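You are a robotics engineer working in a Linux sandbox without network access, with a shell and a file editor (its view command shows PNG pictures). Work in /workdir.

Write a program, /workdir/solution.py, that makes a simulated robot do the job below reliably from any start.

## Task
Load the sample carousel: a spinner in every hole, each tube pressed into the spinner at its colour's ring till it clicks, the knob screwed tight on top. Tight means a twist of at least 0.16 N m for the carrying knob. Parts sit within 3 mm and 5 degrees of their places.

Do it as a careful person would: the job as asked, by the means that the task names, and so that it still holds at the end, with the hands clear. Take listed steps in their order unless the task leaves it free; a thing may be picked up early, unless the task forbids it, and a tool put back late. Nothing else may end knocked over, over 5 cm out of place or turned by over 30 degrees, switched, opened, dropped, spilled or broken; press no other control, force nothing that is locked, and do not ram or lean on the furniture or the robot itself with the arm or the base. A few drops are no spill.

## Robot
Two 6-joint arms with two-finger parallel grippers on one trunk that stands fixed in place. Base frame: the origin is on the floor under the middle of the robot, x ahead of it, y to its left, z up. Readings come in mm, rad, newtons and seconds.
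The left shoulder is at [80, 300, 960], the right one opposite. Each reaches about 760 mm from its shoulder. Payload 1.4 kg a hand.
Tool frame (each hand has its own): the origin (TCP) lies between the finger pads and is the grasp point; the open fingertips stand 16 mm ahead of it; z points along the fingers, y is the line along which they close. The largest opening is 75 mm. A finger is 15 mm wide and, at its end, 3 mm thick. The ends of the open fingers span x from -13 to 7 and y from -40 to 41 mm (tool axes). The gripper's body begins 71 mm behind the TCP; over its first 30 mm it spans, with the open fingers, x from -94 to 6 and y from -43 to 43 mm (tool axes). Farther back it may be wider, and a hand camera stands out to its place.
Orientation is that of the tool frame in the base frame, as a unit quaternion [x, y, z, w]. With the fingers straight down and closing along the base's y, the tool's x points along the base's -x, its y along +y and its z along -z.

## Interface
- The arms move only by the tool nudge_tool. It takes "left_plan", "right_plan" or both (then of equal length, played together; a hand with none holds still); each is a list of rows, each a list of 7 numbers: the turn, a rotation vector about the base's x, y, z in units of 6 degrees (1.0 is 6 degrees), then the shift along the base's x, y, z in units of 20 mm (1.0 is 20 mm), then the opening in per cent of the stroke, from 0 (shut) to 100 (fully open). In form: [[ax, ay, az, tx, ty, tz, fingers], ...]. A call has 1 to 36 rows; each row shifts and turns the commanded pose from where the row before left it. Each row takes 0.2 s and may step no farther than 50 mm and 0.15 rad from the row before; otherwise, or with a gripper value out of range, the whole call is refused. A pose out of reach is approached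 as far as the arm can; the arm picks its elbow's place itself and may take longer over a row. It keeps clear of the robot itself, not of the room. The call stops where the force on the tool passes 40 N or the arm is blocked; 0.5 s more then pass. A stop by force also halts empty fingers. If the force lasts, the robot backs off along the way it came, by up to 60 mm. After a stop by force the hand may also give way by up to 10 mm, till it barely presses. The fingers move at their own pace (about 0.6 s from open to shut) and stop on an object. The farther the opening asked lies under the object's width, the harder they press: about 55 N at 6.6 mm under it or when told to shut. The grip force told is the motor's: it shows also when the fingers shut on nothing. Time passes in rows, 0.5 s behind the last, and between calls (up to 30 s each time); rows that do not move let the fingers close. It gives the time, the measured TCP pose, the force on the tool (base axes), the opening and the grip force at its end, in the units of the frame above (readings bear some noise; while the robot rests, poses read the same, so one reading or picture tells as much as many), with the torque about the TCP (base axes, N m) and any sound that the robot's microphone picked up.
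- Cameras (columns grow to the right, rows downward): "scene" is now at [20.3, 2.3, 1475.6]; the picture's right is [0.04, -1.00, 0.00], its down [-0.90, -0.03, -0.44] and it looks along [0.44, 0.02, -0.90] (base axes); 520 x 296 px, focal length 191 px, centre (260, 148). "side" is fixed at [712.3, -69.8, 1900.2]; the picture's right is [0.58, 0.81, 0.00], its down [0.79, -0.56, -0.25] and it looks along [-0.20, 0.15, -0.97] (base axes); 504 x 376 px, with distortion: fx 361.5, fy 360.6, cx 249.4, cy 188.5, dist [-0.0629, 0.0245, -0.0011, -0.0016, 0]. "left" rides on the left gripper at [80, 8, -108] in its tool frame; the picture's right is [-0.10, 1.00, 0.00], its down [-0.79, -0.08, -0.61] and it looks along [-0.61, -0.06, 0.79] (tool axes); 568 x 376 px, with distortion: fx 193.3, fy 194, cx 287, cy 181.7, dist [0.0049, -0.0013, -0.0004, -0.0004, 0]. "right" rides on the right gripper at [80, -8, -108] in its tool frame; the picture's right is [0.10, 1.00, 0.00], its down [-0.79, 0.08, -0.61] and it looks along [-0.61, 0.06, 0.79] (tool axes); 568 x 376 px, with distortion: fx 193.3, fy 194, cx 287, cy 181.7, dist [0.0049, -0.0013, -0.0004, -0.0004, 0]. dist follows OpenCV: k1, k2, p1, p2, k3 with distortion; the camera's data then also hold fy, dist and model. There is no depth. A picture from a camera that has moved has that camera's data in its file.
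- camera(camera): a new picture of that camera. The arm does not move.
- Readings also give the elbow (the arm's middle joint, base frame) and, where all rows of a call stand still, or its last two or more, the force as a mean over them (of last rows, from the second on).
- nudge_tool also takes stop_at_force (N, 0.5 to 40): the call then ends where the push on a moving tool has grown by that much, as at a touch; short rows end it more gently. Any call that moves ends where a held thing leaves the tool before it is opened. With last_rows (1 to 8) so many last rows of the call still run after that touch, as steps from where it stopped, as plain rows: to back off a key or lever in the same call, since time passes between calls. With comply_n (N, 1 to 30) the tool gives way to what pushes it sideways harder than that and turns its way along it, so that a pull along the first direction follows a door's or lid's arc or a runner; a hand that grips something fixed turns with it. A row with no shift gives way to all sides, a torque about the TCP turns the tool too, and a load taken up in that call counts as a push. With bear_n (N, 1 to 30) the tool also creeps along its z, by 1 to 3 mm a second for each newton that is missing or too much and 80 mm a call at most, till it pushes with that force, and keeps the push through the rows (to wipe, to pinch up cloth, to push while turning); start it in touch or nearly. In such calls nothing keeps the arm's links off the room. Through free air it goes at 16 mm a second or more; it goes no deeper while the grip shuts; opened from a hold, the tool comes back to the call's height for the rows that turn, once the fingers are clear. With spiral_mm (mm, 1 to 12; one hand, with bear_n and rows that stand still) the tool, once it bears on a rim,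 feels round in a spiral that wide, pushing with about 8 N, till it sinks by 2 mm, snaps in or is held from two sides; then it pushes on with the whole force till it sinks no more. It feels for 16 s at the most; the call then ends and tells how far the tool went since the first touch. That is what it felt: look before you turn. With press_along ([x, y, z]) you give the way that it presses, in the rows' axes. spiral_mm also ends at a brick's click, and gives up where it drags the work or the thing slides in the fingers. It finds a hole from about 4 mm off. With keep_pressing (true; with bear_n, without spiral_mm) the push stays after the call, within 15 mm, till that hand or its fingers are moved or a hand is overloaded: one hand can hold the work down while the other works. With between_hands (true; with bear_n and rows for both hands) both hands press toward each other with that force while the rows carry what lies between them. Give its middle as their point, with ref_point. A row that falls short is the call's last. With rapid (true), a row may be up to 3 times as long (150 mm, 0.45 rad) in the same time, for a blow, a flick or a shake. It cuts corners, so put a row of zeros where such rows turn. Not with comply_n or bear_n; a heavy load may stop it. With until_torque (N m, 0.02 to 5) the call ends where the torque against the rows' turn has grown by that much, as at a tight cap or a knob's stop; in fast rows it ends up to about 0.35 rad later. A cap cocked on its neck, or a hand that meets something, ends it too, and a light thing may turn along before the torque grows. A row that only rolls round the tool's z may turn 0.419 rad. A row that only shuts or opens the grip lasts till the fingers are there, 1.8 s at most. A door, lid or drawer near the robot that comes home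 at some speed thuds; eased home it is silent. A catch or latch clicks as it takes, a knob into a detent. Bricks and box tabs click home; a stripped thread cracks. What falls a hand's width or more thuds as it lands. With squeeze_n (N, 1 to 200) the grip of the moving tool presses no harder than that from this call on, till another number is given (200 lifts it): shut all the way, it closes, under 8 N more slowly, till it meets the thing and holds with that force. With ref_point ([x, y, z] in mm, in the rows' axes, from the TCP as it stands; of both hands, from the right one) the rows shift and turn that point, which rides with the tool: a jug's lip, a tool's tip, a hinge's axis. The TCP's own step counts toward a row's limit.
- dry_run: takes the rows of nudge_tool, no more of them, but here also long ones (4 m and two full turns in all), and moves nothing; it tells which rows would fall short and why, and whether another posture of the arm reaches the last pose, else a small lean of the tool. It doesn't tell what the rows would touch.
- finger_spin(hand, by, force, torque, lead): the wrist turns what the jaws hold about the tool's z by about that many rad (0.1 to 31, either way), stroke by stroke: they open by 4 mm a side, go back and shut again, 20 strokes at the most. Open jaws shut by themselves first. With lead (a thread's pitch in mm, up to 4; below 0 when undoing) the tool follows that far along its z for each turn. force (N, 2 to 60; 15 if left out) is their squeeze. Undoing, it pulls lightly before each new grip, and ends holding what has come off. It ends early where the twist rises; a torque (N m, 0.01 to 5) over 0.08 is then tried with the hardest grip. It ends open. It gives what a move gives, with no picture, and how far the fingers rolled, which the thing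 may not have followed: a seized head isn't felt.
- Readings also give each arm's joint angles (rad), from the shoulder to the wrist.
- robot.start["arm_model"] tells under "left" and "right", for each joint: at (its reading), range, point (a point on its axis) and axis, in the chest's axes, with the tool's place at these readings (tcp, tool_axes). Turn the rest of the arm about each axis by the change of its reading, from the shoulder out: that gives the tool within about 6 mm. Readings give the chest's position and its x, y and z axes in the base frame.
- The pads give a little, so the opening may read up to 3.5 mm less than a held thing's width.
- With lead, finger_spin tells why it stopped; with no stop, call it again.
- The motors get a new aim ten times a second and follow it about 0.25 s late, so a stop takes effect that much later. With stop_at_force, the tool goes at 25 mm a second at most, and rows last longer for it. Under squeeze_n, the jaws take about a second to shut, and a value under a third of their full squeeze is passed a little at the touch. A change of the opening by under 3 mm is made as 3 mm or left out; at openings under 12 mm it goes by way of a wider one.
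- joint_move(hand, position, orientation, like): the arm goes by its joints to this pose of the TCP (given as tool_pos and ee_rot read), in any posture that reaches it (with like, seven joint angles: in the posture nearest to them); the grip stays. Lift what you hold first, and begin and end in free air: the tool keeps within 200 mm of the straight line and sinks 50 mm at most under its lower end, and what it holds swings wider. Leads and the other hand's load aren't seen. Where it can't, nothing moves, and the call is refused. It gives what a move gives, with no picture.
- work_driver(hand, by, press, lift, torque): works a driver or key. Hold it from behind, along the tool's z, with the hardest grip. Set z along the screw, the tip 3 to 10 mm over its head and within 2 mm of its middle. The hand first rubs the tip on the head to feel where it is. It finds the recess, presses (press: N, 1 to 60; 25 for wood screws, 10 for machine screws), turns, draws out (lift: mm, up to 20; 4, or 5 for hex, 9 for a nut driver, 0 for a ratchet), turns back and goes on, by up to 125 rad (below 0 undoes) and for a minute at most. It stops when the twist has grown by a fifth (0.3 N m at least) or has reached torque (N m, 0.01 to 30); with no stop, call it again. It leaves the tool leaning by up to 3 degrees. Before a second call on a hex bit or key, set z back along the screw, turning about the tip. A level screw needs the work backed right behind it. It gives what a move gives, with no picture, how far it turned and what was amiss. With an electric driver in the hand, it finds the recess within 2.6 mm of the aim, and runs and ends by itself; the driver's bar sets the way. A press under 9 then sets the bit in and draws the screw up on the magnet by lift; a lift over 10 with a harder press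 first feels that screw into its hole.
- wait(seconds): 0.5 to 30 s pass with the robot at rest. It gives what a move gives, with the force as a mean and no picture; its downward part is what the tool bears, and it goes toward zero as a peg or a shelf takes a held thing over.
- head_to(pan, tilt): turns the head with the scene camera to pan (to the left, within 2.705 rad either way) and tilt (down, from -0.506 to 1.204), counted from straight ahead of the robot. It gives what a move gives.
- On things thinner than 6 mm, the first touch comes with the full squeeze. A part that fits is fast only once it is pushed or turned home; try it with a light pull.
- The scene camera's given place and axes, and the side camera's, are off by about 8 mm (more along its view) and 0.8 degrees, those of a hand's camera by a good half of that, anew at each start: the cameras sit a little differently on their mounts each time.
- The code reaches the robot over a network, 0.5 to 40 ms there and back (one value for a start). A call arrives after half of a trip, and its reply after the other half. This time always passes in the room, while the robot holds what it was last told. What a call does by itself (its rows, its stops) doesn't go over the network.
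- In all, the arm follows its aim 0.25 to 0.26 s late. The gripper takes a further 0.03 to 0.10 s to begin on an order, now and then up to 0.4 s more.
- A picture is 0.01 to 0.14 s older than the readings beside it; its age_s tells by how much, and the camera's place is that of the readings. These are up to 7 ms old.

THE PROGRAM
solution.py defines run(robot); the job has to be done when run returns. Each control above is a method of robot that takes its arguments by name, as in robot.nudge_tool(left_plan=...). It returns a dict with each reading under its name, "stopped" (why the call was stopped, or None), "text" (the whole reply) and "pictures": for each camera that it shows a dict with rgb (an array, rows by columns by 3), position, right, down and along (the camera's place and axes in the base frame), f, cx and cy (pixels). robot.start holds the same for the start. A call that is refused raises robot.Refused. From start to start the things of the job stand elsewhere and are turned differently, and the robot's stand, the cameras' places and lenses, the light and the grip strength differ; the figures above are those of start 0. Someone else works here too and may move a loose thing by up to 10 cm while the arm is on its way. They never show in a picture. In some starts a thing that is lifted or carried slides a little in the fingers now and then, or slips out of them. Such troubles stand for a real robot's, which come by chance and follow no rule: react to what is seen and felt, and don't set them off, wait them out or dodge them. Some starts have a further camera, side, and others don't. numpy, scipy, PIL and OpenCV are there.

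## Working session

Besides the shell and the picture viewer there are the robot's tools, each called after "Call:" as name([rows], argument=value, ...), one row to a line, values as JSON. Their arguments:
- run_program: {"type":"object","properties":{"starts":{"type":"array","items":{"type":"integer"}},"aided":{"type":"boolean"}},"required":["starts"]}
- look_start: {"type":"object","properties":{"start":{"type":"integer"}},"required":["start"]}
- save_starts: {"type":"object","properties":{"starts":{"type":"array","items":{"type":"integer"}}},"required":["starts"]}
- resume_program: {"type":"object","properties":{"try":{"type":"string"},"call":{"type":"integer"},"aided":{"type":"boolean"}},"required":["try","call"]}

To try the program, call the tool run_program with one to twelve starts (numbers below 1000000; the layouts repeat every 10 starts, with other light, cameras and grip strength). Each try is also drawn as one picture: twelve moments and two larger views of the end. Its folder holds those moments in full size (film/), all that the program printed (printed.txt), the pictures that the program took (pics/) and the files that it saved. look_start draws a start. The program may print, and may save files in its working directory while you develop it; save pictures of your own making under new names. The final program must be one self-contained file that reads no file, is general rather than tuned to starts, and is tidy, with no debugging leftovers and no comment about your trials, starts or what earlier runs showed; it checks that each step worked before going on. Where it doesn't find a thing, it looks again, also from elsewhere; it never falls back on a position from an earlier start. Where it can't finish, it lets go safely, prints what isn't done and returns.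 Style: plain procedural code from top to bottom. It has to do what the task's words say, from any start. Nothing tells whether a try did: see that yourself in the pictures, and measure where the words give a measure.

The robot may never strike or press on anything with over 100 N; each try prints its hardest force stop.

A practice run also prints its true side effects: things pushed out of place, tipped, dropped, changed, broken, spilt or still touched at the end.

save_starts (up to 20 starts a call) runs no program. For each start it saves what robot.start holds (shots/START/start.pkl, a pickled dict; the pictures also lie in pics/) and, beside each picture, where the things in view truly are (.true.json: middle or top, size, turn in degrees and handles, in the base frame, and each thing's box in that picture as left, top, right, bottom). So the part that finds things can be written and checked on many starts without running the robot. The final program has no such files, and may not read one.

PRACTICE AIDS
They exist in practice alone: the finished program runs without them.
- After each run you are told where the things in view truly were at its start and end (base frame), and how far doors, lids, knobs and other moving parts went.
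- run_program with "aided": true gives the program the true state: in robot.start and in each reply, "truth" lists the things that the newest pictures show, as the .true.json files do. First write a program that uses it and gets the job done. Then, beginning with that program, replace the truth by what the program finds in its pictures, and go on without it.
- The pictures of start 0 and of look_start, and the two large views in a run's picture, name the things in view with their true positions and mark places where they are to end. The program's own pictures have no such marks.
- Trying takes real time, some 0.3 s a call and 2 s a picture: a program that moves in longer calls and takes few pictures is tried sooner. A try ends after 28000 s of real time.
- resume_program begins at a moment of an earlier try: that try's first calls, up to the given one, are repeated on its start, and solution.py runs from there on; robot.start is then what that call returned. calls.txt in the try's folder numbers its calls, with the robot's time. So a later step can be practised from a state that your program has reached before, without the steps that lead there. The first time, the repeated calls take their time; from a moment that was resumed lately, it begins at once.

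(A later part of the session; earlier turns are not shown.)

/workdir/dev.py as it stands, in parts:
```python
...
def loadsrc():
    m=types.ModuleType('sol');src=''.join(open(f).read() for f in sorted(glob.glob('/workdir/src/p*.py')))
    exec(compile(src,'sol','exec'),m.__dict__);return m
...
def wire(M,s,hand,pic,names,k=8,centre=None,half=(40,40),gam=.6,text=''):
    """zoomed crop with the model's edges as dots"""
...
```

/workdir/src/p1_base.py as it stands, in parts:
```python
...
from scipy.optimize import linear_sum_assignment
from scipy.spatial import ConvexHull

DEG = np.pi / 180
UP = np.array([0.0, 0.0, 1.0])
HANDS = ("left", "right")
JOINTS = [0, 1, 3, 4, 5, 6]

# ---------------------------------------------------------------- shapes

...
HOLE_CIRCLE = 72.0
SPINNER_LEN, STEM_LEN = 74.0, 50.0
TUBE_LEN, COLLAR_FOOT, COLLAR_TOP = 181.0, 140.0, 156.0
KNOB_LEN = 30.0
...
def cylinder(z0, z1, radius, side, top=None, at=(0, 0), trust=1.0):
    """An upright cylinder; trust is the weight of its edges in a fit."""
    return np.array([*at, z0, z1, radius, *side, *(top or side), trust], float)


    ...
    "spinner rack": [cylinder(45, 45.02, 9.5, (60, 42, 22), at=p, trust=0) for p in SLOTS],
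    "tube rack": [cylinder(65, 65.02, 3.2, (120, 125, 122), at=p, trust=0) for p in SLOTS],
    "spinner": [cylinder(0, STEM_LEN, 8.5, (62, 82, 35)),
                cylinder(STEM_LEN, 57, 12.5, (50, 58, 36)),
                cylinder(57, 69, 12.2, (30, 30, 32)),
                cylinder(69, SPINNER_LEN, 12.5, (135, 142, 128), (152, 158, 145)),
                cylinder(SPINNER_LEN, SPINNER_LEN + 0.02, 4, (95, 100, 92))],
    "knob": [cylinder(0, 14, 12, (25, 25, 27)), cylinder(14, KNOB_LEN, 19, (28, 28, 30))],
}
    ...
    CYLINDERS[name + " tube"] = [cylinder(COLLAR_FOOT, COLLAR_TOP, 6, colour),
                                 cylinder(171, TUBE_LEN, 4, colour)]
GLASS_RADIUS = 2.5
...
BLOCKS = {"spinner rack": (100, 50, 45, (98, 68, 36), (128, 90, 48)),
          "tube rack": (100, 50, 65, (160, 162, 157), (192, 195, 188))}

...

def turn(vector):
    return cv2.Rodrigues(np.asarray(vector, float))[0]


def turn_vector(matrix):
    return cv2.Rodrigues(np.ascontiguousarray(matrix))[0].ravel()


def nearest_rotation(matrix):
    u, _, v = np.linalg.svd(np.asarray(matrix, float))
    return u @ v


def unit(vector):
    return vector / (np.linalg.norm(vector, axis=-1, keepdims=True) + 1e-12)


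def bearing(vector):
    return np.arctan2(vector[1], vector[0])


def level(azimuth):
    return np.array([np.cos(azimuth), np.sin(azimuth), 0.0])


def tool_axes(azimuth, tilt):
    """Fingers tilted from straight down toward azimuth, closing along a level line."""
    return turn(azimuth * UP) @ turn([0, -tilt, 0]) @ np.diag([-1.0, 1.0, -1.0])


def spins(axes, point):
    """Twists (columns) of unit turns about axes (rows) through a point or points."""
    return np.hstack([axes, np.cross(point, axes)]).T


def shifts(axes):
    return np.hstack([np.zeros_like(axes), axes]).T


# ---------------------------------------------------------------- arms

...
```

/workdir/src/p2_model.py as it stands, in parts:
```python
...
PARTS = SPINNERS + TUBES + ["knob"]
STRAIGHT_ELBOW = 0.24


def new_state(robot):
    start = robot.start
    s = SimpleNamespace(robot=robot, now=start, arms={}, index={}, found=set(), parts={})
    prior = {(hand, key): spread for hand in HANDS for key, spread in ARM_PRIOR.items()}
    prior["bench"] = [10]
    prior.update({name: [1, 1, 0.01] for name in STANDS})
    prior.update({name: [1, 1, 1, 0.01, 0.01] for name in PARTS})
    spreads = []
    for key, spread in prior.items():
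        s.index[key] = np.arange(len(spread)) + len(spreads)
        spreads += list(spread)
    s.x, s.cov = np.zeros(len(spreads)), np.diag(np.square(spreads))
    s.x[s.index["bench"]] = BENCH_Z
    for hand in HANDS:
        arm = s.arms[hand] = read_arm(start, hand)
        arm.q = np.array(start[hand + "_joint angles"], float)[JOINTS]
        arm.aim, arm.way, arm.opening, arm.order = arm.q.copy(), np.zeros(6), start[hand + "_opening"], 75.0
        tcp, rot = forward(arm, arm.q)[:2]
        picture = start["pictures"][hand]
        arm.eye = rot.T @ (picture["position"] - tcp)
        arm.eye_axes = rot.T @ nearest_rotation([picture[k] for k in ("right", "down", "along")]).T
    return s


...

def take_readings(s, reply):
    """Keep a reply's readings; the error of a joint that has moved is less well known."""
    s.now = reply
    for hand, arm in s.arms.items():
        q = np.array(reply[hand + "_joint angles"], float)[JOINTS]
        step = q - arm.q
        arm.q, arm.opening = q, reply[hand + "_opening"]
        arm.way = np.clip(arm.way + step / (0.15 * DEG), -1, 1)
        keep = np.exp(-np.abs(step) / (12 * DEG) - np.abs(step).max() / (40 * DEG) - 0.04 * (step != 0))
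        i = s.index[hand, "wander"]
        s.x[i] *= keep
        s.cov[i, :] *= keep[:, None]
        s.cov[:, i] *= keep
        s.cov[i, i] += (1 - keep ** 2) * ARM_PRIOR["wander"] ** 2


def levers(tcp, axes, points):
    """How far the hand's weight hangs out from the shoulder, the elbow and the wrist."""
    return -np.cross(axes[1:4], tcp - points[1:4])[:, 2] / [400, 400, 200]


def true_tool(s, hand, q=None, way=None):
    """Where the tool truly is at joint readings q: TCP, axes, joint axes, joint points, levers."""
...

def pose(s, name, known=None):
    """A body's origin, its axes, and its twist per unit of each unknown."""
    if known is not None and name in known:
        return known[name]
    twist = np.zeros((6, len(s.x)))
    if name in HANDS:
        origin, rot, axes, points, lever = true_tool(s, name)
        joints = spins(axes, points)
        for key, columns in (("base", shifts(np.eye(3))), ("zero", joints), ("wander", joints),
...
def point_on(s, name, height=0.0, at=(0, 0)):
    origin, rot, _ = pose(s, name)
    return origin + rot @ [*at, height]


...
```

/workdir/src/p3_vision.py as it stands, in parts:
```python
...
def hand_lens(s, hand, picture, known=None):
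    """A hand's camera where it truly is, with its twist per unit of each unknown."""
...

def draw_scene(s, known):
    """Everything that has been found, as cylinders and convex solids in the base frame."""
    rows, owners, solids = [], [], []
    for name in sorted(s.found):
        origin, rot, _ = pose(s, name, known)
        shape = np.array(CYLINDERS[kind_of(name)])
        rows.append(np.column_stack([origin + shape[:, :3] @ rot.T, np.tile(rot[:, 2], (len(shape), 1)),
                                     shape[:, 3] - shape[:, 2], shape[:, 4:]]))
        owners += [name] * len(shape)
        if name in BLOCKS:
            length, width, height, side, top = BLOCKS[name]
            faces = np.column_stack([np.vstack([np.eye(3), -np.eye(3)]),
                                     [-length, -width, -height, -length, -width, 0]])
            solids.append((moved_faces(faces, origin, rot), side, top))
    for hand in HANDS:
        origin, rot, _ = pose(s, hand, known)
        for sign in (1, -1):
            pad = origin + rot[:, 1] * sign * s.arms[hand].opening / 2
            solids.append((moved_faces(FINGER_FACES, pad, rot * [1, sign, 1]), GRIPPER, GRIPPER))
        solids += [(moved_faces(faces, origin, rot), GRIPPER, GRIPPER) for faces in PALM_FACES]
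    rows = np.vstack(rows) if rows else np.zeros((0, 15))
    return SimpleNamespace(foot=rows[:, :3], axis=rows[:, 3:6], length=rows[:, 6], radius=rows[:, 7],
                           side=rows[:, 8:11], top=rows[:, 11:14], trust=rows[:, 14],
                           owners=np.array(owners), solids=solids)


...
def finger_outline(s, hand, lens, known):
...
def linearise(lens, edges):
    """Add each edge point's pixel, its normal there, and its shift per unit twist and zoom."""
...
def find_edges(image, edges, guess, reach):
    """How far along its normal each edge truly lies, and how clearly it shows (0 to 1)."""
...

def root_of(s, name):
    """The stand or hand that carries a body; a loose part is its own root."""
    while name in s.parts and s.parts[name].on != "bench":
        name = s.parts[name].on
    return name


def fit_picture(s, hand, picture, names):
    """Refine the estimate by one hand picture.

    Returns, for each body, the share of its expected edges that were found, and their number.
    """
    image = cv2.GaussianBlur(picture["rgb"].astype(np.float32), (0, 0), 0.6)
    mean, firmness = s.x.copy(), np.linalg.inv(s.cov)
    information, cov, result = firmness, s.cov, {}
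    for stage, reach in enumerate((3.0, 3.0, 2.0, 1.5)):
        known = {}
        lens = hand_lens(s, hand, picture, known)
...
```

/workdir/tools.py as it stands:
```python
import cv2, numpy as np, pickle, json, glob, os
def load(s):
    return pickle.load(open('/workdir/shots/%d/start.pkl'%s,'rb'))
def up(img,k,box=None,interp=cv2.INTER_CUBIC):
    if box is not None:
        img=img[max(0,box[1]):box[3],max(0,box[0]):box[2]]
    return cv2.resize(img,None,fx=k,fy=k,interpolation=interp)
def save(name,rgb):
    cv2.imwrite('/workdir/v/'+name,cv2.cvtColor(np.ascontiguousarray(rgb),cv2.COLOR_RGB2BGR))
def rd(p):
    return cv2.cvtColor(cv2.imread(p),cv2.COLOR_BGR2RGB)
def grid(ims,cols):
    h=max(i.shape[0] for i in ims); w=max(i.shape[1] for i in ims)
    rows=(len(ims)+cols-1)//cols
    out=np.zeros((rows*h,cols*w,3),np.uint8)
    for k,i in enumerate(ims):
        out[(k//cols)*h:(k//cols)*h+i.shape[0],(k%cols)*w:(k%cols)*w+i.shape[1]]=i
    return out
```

View /workdir/v/a.png

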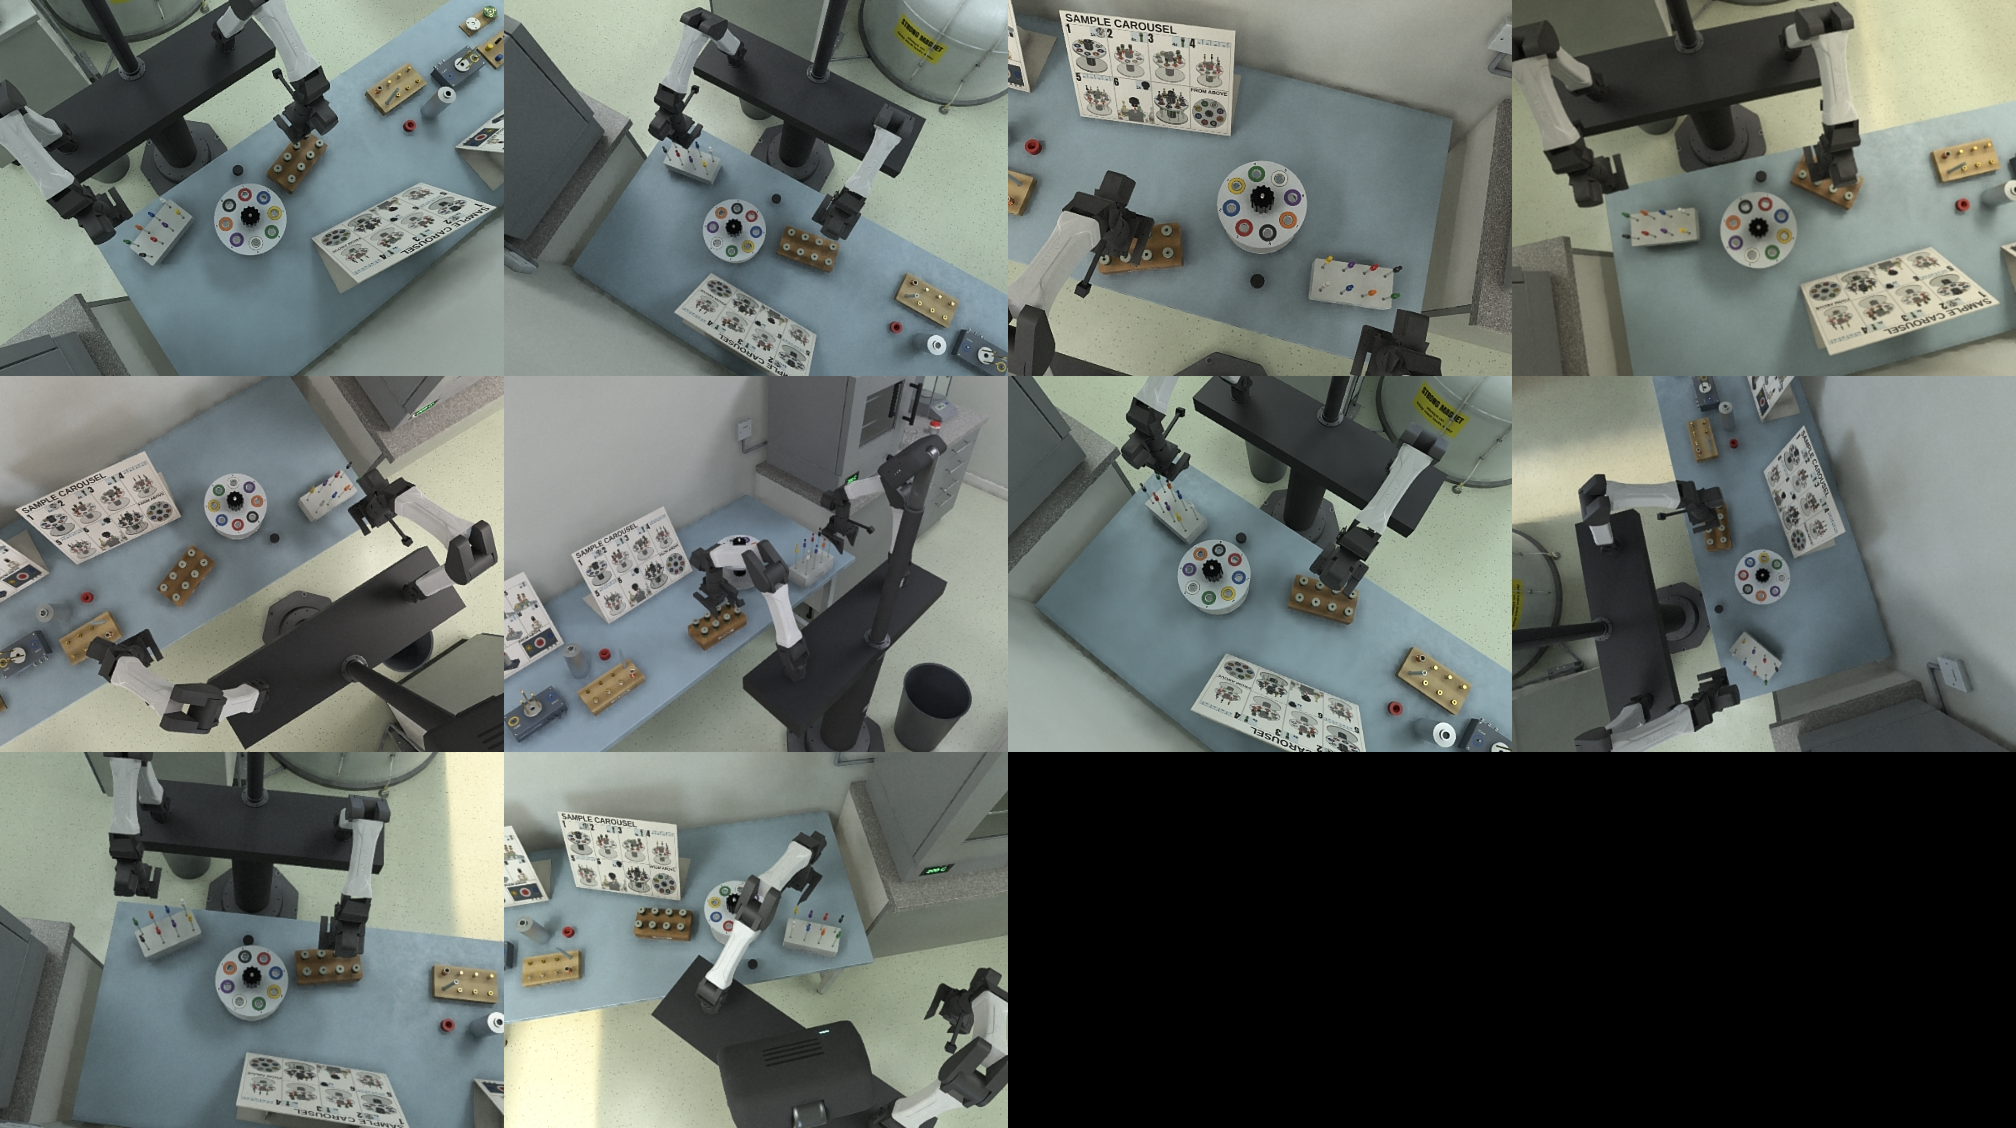

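```bash
cd /workdir; python - <<'E'
import re
p=open('src/p1_base.py').read()
p=p.replace('''from scipy.spatial import ConvexHull
''','''from scipy.spatial import ConvexHull
from scipy.spatial.transform import Rotation
''')
p=p.replace("SPINNER_LEN, STEM_LEN = 74.0, 50.0","SPINNER_LEN, STEM_LEN = 74.0, 51.0")
p=p.replace("TUBE_LEN, COLLAR_FOOT, COLLAR_TOP = 181.0, 140.0, 156.0","TUBE_LEN, COLLAR_FOOT, COLLAR_TOP = 181.0, 141.0, 157.0")
p=p.replace('cylinder(65, 65.02, 3.2,','cylinder(60, 60.02, 3.2,')
p=p.replace('''[cylinder(0, STEM_LEN, 8.5, (62, 82, 35)),
                cylinder(STEM_LEN, 57, 12.5, (50, 58, 36)),
                cylinder(57, 69, 12.2, (30, 30, 32)),''','''[cylinder(0, STEM_LEN, 8.7, (72, 95, 40)),
                cylinder(STEM_LEN, 59, 12.3, (55, 65, 40)),
                cylinder(59, 69, 12.0, (30, 30, 32)),''')
p=p.replace('[cylinder(0, 14, 12, (25, 25, 27)), cylinder(14, KNOB_LEN, 19, (28, 28, 30))]','''[cylinder(0, 15, 10.8, (25, 25, 27)), cylinder(15, 27.5, 17.5, (28, 28, 30)),
             cylinder(27.5, KNOB_LEN, 15.5, (32, 32, 33))]''')
p=p.replace('''                                 cylinder(171, TUBE_LEN, 4, colour)]''','''                                 cylinder(172, 178, 3.2, colour), cylinder(178, TUBE_LEN, 4, colour)]''')
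p=p.replace('"tube rack": (100, 50, 65,','"tube rack": (95, 46, 60,')
i=p.index('def turn(vector)')
p=p[:i]+'''def turn(vector):
    """The rotation matrices of rotation vectors."""
    vector = np.asarray(vector, float)
    return Rotation.from_rotvec(vector.reshape(-1, 3)).as_matrix().reshape(*vector.shape, 3)


def turn_between(a, b):
    """The rotation vectors, in the base frame, that take the axes a to the axes b."""
    return Rotation.from_matrix(b @ np.swapaxes(a, -1, -2)).as_rotvec()


def apply(matrix, vector):
    return (matrix @ np.asarray(vector, float)[..., None])[..., 0]


def nearest_rotation(matrix):
    u, _, v = np.linalg.svd(np.asarray(matrix, float))
    return u @ v


def length_of(vector):
    return np.linalg.norm(vector, axis=-1)


def unit(vector):
    return vector / (length_of(vector)[..., None] + 1e-12)


def wrap(angle):
    return (angle + np.pi) % (2 * np.pi) - np.pi


def bearing(vector):
    return np.arctan2(vector[..., 1], vector[..., 0])


def level(azimuth):
    return np.stack([np.cos(azimuth), np.sin(azimuth), np.zeros_like(azimuth)], -1)


def combinations(*values):
    return [grid.ravel() for grid in np.meshgrid(*values, indexing="ij")]


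def tool_axes(azimuth, tilt, roll=0.0):
    """Fingers tilted from straight down toward azimuth; without roll they close along a level line."""
    return (turn(np.multiply.outer(azimuth, UP)) @ turn(np.multiply.outer(tilt, [0, -1, 0]))
            @ np.diag([-1.0, 1.0, -1.0]) @ turn(np.multiply.outer(roll, UP)))


def spins(axes, point):
    """Twists (columns) of unit turns about axes (rows) through a point or points."""
    return np.hstack([axes, np.cross(point, axes)]).T


def shifts(axes):
    return np.hstack([np.zeros_like(axes), axes]).T


# ---------------------------------------------------------------- arms

UPPER_ARM, FOREARM, WRIST_LINK, STRAIGHT_ELBOW = 264.0, 252.25, 74.0, 0.2402
WRIST_CENTRE = np.array([-44.0, 0.0, -166.4])


def read_arm(start, hand):
    model = start["arm_model"][hand]
    chest = np.array(start["chest axes"], float).T
    origin = np.array(start["chest position"], float)
    low, high = np.array(model["range"], float)[JOINTS].T
    low[2] = STRAIGHT_ELBOW + 0.2
    return SimpleNamespace(
        home=np.array(model["at"], float)[JOINTS], low=low, high=high,
        points=np.array(model["point"], float)[JOINTS] @ chest.T + origin,
        axes=unit(np.array(model["axis"], float)[JOINTS] @ chest.T),
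        tcp=chest @ model["tcp"] + origin,
        frame=nearest_rotation(chest @ np.array(model["tool_axes"], float).T))


def forward(arm, q):
    """The TCP, the tool's axes, and each joint's axis and point at joint angles q."""
    steps = turn(arm.axes * (q - arm.home)[..., None])
    rot, shift = np.eye(3), np.zeros(3)
    axes, points = np.empty((*q.shape, 3)), np.empty((*q.shape, 3))
    for j in range(6):
        axes[..., j, :], points[..., j, :] = rot @ arm.axes[j], rot @ arm.points[j] + shift
        rot = rot @ steps[..., j, :, :]
        shift = points[..., j, :] - rot @ arm.points[j]
    return rot @ arm.tcp + shift, rot @ arm.frame, axes, points


def inverse(arm, tcp, rot):
    """The joint angles for tool poses; the elbow is straight where a pose is out of reach."""
    wrist = tcp + rot @ WRIST_CENTRE - arm.points[0]
    shoulder, side = arm.points[1] - arm.points[0], np.sign(arm.axes[0, 2])
    swing = bearing(wrist)
    local = turn(np.multiply.outer(-swing, UP)) @ rot
    x, z = local[..., 0], local[..., 2]
    pitch = np.arctan2(z[..., 0], z[..., 2]) % (2 * np.pi)
    plain = np.stack([np.cos(pitch), 0 * pitch, -np.sin(pitch)], -1)
    roll = np.arctan2((x * np.cross(z, plain)).sum(-1), (x * plain).sum(-1))
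    out = length_of(wrist[..., :2]) - length_of(shoulder[:2]) - WRIST_LINK * np.sin(pitch)
    rise = wrist[..., 2] - shoulder[2] - WRIST_LINK * np.cos(pitch)
    bend = np.arccos(np.clip((out ** 2 + rise ** 2 - UPPER_ARM ** 2 - FOREARM ** 2)
                             / (2 * UPPER_ARM * FOREARM), -1, 1))
    lean = np.arctan2(out, rise) - np.arctan2(FOREARM * np.sin(bend), UPPER_ARM + FOREARM * np.cos(bend))
    elbow = bend + STRAIGHT_ELBOW
    return np.stack([side * swing, lean, elbow, pitch - lean - elbow,
                     np.pi / 2 - side * np.arcsin(z[..., 1]), side * roll], -1)


def room_of(arm, q):
    """How far the joint that is nearest to an end of its range is from it."""
    return np.minimum(q - arm.low, arm.high - q).min(-1)
'''
open('src/p1_base.py','w').write(p)

p=open('src/p2_model.py').read()
p=p.replace("STRAIGHT_ELBOW = 0.24\n","""# How far a joint's command runs ahead of it while it moves down, and up, its range.
LAG = np.array([[-0.35, -2.1, -0.85, -1.85, -0.95, -0.9], [0.35, 1.45, 1.1, 0.95, 0.95, 0.9]]) * DEG
""")
p=p.replace('''        arm.aim, arm.way, arm.opening, arm.order = arm.q.copy(), np.zeros(6), start[hand + "_opening"], 75.0
''','''        arm.aim, arm.way, arm.lag = arm.q.copy(), np.zeros(6), LAG.copy()
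        arm.opening = arm.order = min(start[hand + "_opening"], OPEN)
''')
i=p.index('def levers');j=p.index('def pose(')
p=p[:i]+'''def true_tool(s, hand, q=None):
    """Where the tool truly is at joint readings q: TCP, axes, joint axes, joint points, levers.

    The levers say how far the hand's weight hangs out from the shoulder, elbow and wrist.
    """
    arm = s.arms[hand]
    q = arm.q if q is None else q
    x = lambda key: s.x[s.index[hand, key]]
    tcp, _, axes, points = forward(arm, q)
    lever = -np.cross(axes, tcp[..., None, :] - points)[..., 1:4, 2] / [400, 400, 200]
    true = q + x("zero") + x("wander") - x("play") * way_at(arm, q)
    true[..., 1:4] += x("sag") * lever
    tcp, rot, axes, points = forward(arm, true)
    return tcp + rot @ x("tip") + x("base"), rot, axes, points + x("base"), lever


def joints_for(s, hand, tcp, rot):
    """The joint readings at which the tool truly has these poses."""
    arm = s.arms[hand]
    q = inverse(arm, tcp, rot)
    for _ in range(3):
        read, read_axes = forward(arm, q)[:2]
        true, true_axes = true_tool(s, hand, q)[:2]
        q = inverse(arm, read + tcp - true, rot @ np.swapaxes(true_axes, -1, -2) @ read_axes)
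    return q


'''+p[j:]
p=p.replace('''        step = q - arm.q
        arm.q, arm.opening = q, reply[hand + "_opening"]
        arm.way = np.clip(arm.way + step / (0.15 * DEG), -1, 1)
''','''        step = q - arm.q
        arm.way, arm.q, arm.opening = way_at(arm, q), q, reply[hand + "_opening"]
''')
p=p.replace('''def take_readings(''','''def way_at(arm, q):
    """On which side of its backlash each joint lies (-1 to 1) once it has moved on to q."""
    return np.clip(arm.way + (q - arm.q) / (0.15 * DEG), -1, 1)


def take_readings(''')
p+='''

def root_of(s, name):
    """The stand or hand that carries a body; a loose part is its own root."""
    while name in s.parts and s.parts[name].on != "bench":
        name = s.parts[name].on
    return name


def carried_by(s, root):
    """A body, if it has been found, with all the parts that it carries."""
    return [name for name in sorted(s.found) if root_of(s, name) == root]


def other(hand):
    return HANDS[1 - HANDS.index(hand)]
'''
open('src/p2_model.py','w').write(p)

p=open('src/p1_base.py').read()
p=p.replace("JOINTS = [0, 1, 3, 4, 5, 6]\n","JOINTS = [0, 1, 3, 4, 5, 6]\nOPEN = 75.0\n")
open('src/p1_base.py','w').write(p)

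p=open('src/p3_vision.py').read()
i=p.index('def root_of');j=p.index('def fit_picture')
p=p[:i]+p[j:]
p=p.replace('''def draw_scene(s, known):
    """Everything that has been found, as cylinders and convex solids in the base frame."""
    rows, owners, solids = [], [], []
    for name in sorted(s.found):''','''def draw_scene(s, known, names=None, hands=HANDS):
    """Bodies (by default all that have been found) as cylinders and convex solids in the base frame."""
    rows, owners, solids = [], [], []
    for name in sorted(s.found) if names is None else names:''')
p=p.replace('''    for hand in HANDS:
        origin, rot, _ = pose(s, hand, known)
        for sign''','''    for hand in hands:
        origin, rot, _ = pose(s, hand, known)
        for sign''')
open('src/p3_vision.py','w').write(p)
E
cat > t3.py <<'E'
from dev import *
M=loadsrc()
st=load(0);s=M.new_state(types.SimpleNamespace(start=st))
rng=np.random.default_rng(0)
for h in M.HANDS:
    a=s.arms[h]
    q=rng.uniform([-1,-.5,.7,-1,.6,-1.5],[1,1,2.2,1,2.5,1.5],(500,6))
    p,r=M.forward(a,q)[:2]
    q2=M.inverse(a,p,r);ok=np.abs(q2-q).max(1)<.1
    print(ok.mean(),np.degrees(np.abs(q2-q)[ok]).max(0))
    s.x[s.index[h,'zero']]=.02
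    p,r=M.true_tool(s,h,q)[:2];t=time.time();q2=M.joints_for(s,h,p,r);print(time.time()-t,np.degrees(np.abs(q2-q)[ok]).max(0))
    t=time.time();M.joints_for(s,h,p[0],r[0]);print(time.time()-t)
E
python t3.py; python t1.py | tail -32
```

```text
0.978 [0.23 0.04 0.09 0.13 0.1  0.22]
0.014238595962524414 [8.9  0.03 0.19 0.62 3.47 8.17]
0.0018510818481445312
0.982 [0.98 0.16 0.43 0.82 0.71 0.89]
0.01303863525390625 [ 51.02  12.73  11.78 318.81  33.76  65.66]
0.0018355846405029297
16 right 0.23 {np.str_('carousel'): (0.89, 381), np.str_('spinner 2'): (0.8, 56), np.str_('spinner rack'): (0.51, 45)}
18 right 0.17 {np.str_('carousel'): (0.89, 397), np.str_('knob'): (0.94, 31), np.str_('spinner 2'): (0.68, 53), np.str_('spinner rack'): (0.41, 34)}
20 right 0.17 {np.str_('carousel'): (0.87, 437), np.str_('spinner 2'): (0.79, 47), np.str_('spinner rack'): (0.39, 41)}
22 right 0.18 {np.str_('carousel'): (0.87, 297), np.str_('knob'): (1.0, 28), np.str_('spinner 2'): (0.74, 54), np.str_('spinner rack'): (0.45, 38), np.str_('tube rack'): (0.41, 29)}
24 right 0.17 {np.str_('blue tube'): (0.89, 37), np.str_('carousel'): (0.82, 192), np.str_('knob'): (0.96, 25), np.str_('spinner 2'): (0.72, 36), np.str_('spinner rack'): (0.71, 38), np.str_('tube rack'): (0.67, 99)}
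26 right 0.19 {np.str_('blue tube'): (0.74, 42), np.str_('carousel'): (0.67, 109), np.str_('knob'): (0.82, 28), np.str_('spinner 2'): (0.68, 44), np.str_('spinner rack'): (0.79, 39), np.str_('tube rack'): (0.71, 125)}
28 right 0.23 {np.str_('blue tube'): (0.7, 46), np.str_('carousel'): (0.33, 6), np.str_('knob'): (0.59, 32), np.str_('spinner 2'): (0.53, 36), np.str_('spinner rack'): (0.58, 36), np.str_('tube rack'): (0.79, 137)}
31 left 0.29 {np.str_('blue tube'): (0.8, 20), np.str_('carousel'): (0.94, 141), np.str_('knob'): (0.84, 38), np.str_('spinner 2'): (0.69, 45), np.str_('spinner rack'): (0.26, 58), np.str_('tube rack'): (0.79, 47)}
33 left 0.24 {np.str_('blue tube'): (0.57, 21), np.str_('knob'): (0.87, 71), np.str_('spinner rack'): (0.64, 53), np.str_('tube rack'): (0.69, 51)}
35 left 0.25 {np.str_('blue tube'): (0.5, 20), np.str_('carousel'): (0.0, 14), np.str_('knob'): (0.65, 88), np.str_('spinner rack'): (0.7, 43), np.str_('tube rack'): (0.25, 40)}
38 left 0.27 {np.str_('carousel'): (0.94, 179), np.str_('knob'): (0.42, 33), np.str_('spinner 2'): (0.88, 96), np.str_('spinner rack'): (0.53, 98)}
40 left 0.27 {np.str_('carousel'): (0.72, 18), np.str_('spinner 2'): (0.76, 111), np.str_('spinner rack'): (0.54, 96)}
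42 left 0.26 {np.str_('carousel'): (0.2, 93), np.str_('knob'): (0.23, 22), np.str_('spinner 2'): (0.84, 96), np.str_('spinner rack'): (0.83, 105)}
('left', 'base') [-0.05  3.12 -2.14]
('left', 'zero') [-0.18  0.2  -0.62  1.13 -0.81  1.25]
('left', 'sag') [ 0.11 -0.18  0.07]
('left', 'play') [0.16 0.03 0.02 0.04 0.   0.01]
('left', 'wander') [ 0.01 -0.01 -0.   -0.   -0.1  -0.01]
('left', 'tip') [ 0.84  0.67 -0.53]
('left', 'mount turn') [ 0.26 -0.   -0.18]
('left', 'mount shift') [ 2.35 -1.55 -6.08]
('left', 'zoom') [-0.46]
('right', 'base') [ 3.9  -3.59 -1.78]
('right', 'zero') [ 0.29 -0.82  0.16  0.6  -0.8   0.53]
('right', 'sag') [0.44 0.03 0.13]
('right', 'play') [ 0.15 -0.02 -0.04  0.01  0.01  0.06]
('right', 'wander') [-0.   -0.   -0.   -0.   -0.02  0.  ]
('right', 'tip') [-0.56 -0.17  0.32]
('right', 'mount turn') [0.44 0.31 0.31]
('right', 'mount shift') [-0.88  0.91  3.66]
('right', 'zoom') [-0.46]
[415.24  92.62 740.22]
```

```bash
cd /workdir; cat > t3.py <<'E'
from dev import *
M=loadsrc()
ims=[]
L=pickle.load(open('runs/004_start0/log.pkl','rb'))
st=L[0][2];s=M.new_state(types.SimpleNamespace(start=st))
for i in (136,138,140,142):
    M.take_readings(s,L[i-1][2]);p=L[i][2]['pictures']['left']
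    print(s.arms['left'].opening,M.fit_picture(s,'left',p,['left']),s.x[s.index['left','mount shift']],s.x[s.index['left','mount turn']]/M.DEG)
    ims.append(wire(M,s,'left',p,['left'],4,M.point_on(s,'left',-25,(0,0)),(125,75),gam=.5))
save('a.png',grid(ims,2))
E
python t3.py
```

```text
75.0 {np.str_('left'): (np.float64(0.7529411764705882), 170)} [ 1.57 -1.12 -2.46] [0.75 0.07 0.03]
50.0 {np.str_('left'): (np.float64(0.735632183908046), 174)} [ 1.43 -0.76 -3.35] [ 0.78  0.12 -0.01]
25.0 {np.str_('left'): (np.float64(0.5170454545454546), 176)} [ 1.49 -0.49 -5.06] [ 0.75  0.1  -0.  ]
0.0 {np.str_('left'): (np.float64(0.5056179775280899), 178)} [ 1.32 -0.4  -4.73] [ 0.84  0.16 -0.05]
```

View /workdir/v/a.png

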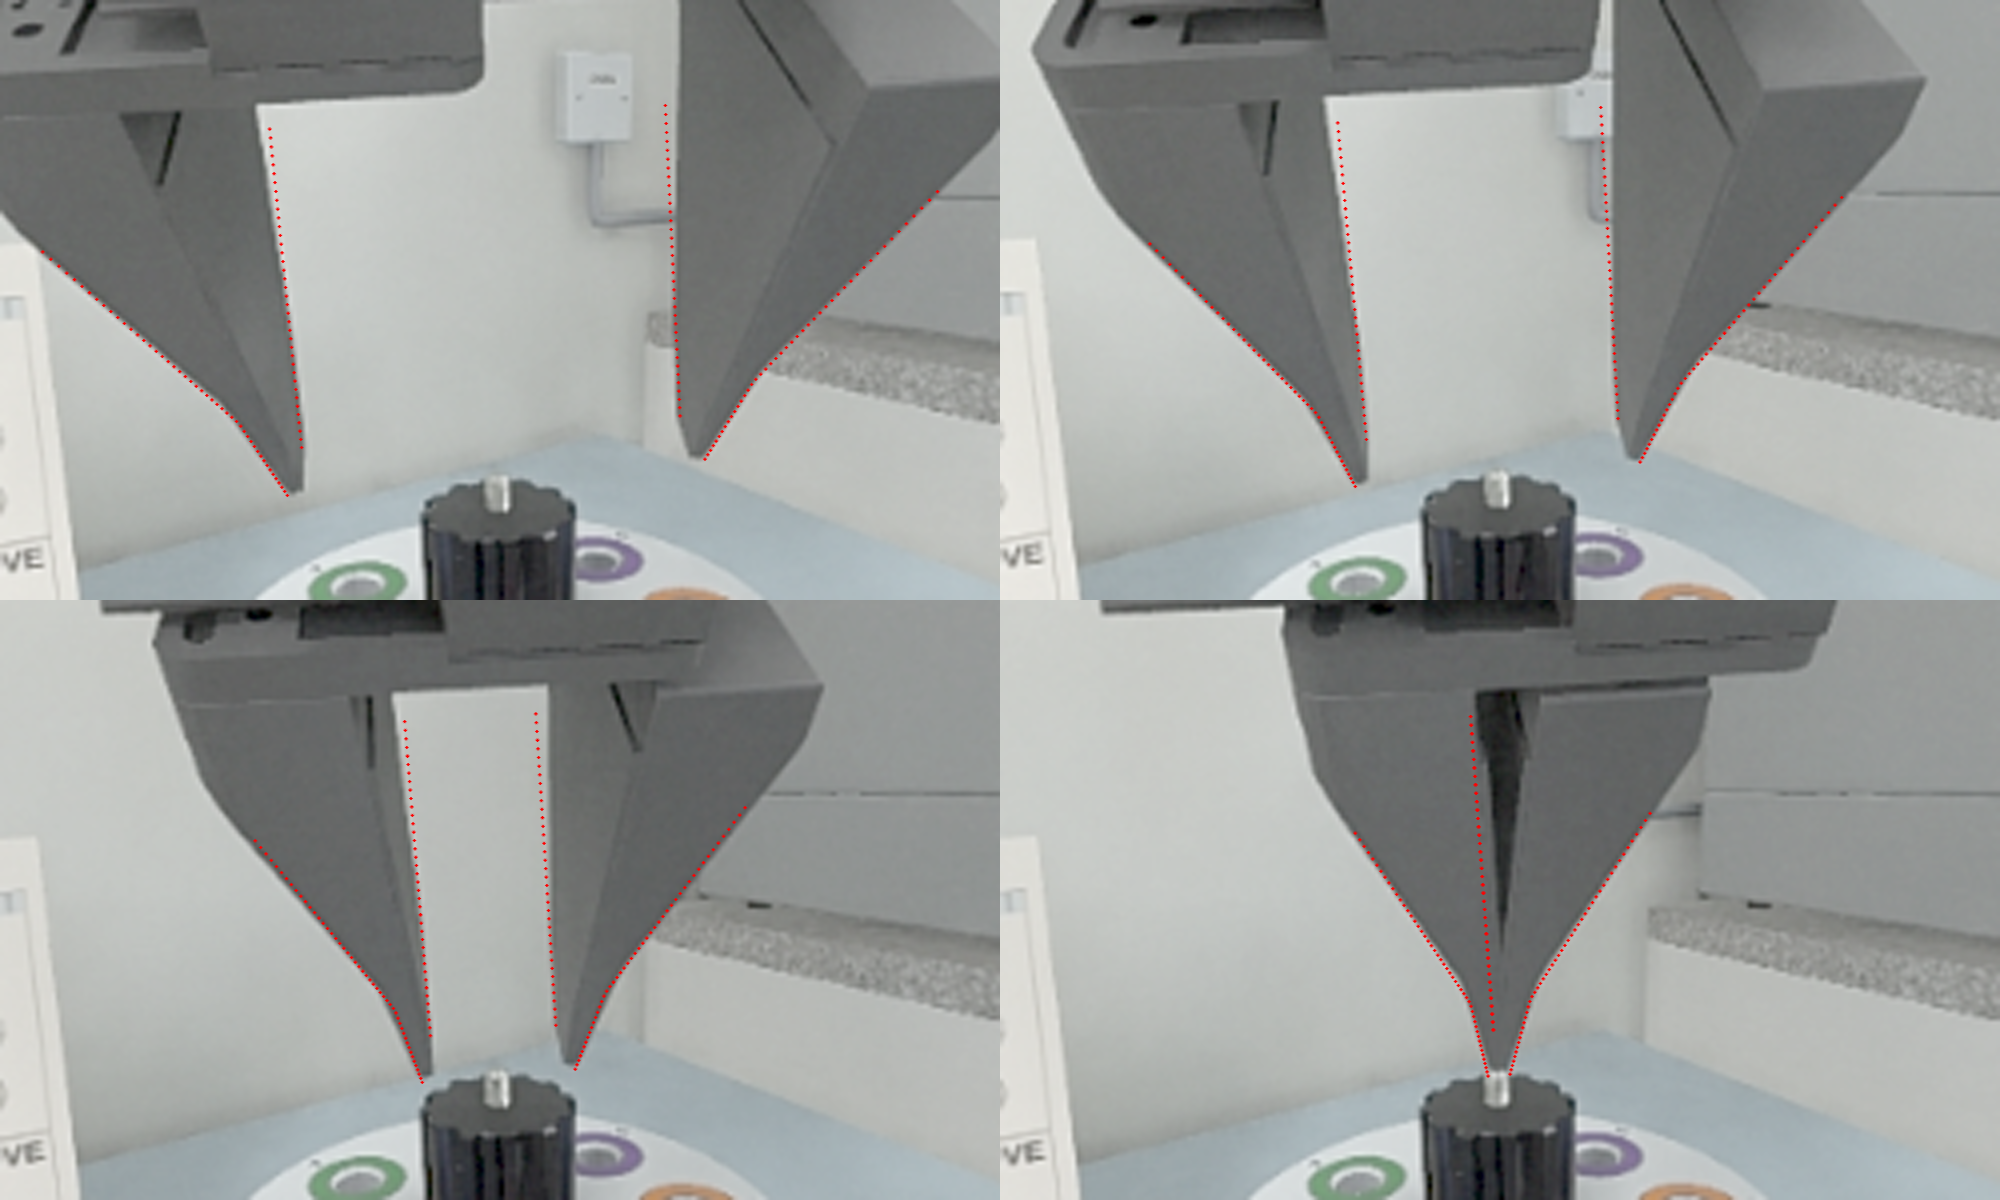

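```bash
cd /workdir; cat > fitfinger.py <<'E'
from dev import *
from scipy.optimize import least_squares
M=loadsrc()
def lines(v):
    t0,t1,z1,t1b,z1b,t2,x0,t3,x1,t4,ze=v
    return [((x0,t3,ze),(x1,t4,-26),(0,-1,0)),((7,t0,ze),(7,t1,z1),(0,1,0)),((7,t1b,z1b),(7,t2,-46),(0,1,0)),((x0,t3,ze),(7,0,ze),(0,0,1))]
v=np.array([1.7,4.3,-6,5.6,-11,18.6,-3,0,-48,2.2,15.5])
cams=[]
for k in range(20):
    if k==5: continue
    st=load(k)
    for h in M.HANDS:
        pics=[(st,st['pictures'][h])]
        if k in(0,12) and h=='left':
            L=pickle.load(open(f'runs/004_start{k}/log.pkl','rb'));pics+=[(L[i-1][2],L[i][2]['pictures']['left']) for i in (136,138,140)]
        if k==0:
            L=pickle.load(open(f'runs/006_start0/log.pkl','rb'));pics+=[(L[i-1][2],L[i][2]['pictures'][h]) for i in range(20,43) if h in L[i][2].get('pictures',{}) and 'clock' in L[i-1][2]]
        cams.append((k,h,st,pics))
mounts=np.zeros((len(cams),6))
for it in range(3):
    M.FINGER_OUTLINE[:]=lines(v);data=[]
    for c,(k,h,st,pics) in enumerate(cams):
        s=M.new_state(types.SimpleNamespace(start=st));a=s.arms[h]
        for o,p in pics:
            M.take_readings(s,o);M.fit_picture(s,h,p,[h])
            known={};lens=M.hand_lens(s,h,p,known);tcp,rot,_=M.pose(s,h)
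            img=cv2.GaussianBlur(p['rgb'].astype('f4'),(0,0),.6)
            for li,l in enumerate(lines(v)):
                M.FINGER_OUTLINE[:]=[l];e=M.finger_outline(s,h,lens,known);M.linearise(lens,e)
                off,cl=M.find_edges(img,e,np.zeros(len(e.points)),2.)
                u=e.pixels+off[:,None]*e.normals
                ray=cv2.undistortPoints(u[:,None],np.array([[p['f'],0,p['cx']],[0,p['fy'],p['cy']],[0,0,1]]),np.array(p['dist']))[:,0]
                ray=M.unit(np.c_[ray,np.ones(len(ray))]);sg=np.sign((e.points-tcp)@rot[:,1])
                for sgn in (1,-1):
                    ok=(cl>.5)&(sg==sgn)
                    if ok.sum()>2:data.append((c,li,sgn,a.opening,ray[ok],a.eye,a.eye_axes))
            M.FINGER_OUTLINE[:]=lines(v)
        mounts[c]=np.r_[s.x[s.index[h,'mount shift']],s.x[s.index[h,'mount turn']]]
    def res(z,per=False):
        L=lines(z[:11]);m=z[11:].reshape(-1,6);out=[];T=M.turn(m[:,3:])
        for c,li,sg,op,ray,eye,ax in data:
            A,B=[np.array(p)*[1,sg,1]+[0,sg*op/2,0]-eye-ax@m[c,:3] for p in L[li][:2]]
            n=M.unit(np.cross(A,B));out.append(ray@((ax@T[c]).T@n)*193/0.5)
        if per: return out
        return np.r_[np.concatenate(out),(m/[4,4,4,.008,.008,.008]).ravel(),(z[[2,4]]-[-6,-11])*10]
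    from scipy.sparse import lil_matrix
    n=len(res(np.r_[v,mounts.ravel()]));S=lil_matrix((n,11+mounts.size));S[:,:11]=1;r0=0
    for d in data: S[r0:r0+len(d[4]),11+6*d[0]:17+6*d[0]]=1;r0+=len(d[4])
    for j in range(mounts.size): S[r0+j,11+j]=1
    r=least_squares(res,np.r_[v,mounts.ravel()],loss='soft_l1',f_scale=1.5,jac_sparsity=S,x_scale='jac',max_nfev=25)
    v=r.x[:11];m=r.x[11:].reshape(-1,6);o=res(r.x,True)
    print(v,'mean',m.mean(0)*[1,1,1,57,57,57],'std',m.std(0)*[1,1,1,57,57,57],[round(float(np.median(np.abs(np.concatenate([x for x,d in zip(o,data) if d[1]==li]))))*.5,2) for li in range(4)])
print(m[:4]*[1,1,1,57,57,57])
E
time python fitfinger.py
```

```text
[  2.61   6.33  -6.     6.89 -11.    21.27  -3.95  -0.4  -41.22   1.65  13.71] mean [-0.13 -0.94 -1.26 -0.02  0.08  0.04] std [2.29 3.03 5.75 0.27 0.22 0.25] [0.17, 0.08, 0.08, 0.12]
[  2.69   6.28  -6.     6.85 -11.    21.37  -5.25  -0.12 -41.01   1.59  14.2 ] mean [-0.11 -0.91 -1.21  0.03  0.07  0.04] std [2.33 3.   5.77 0.28 0.21 0.24] [0.14, 0.06, 0.05, 0.09]
[  2.71   6.31  -6.     6.88 -11.    21.39  -5.57  -0.07 -40.96   1.58  14.24] mean [-0.1  -0.92 -1.18  0.04  0.07  0.05] std [2.34 3.   5.77 0.29 0.22 0.23] [0.14, 0.05, 0.05, 0.1]
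[[ 1.39 -3.36 -8.31 -0.35  0.13 -0.03]
 [-0.62  0.85  3.94  0.35  0.41  0.03]
 [ 0.    2.2   3.27  0.21 -0.13  0.29]
 [ 0.52 -3.08 -1.39  0.47  0.01  0.41]]
real	0m25.605s
user	0m31.814s
sys	0m0.739s
```

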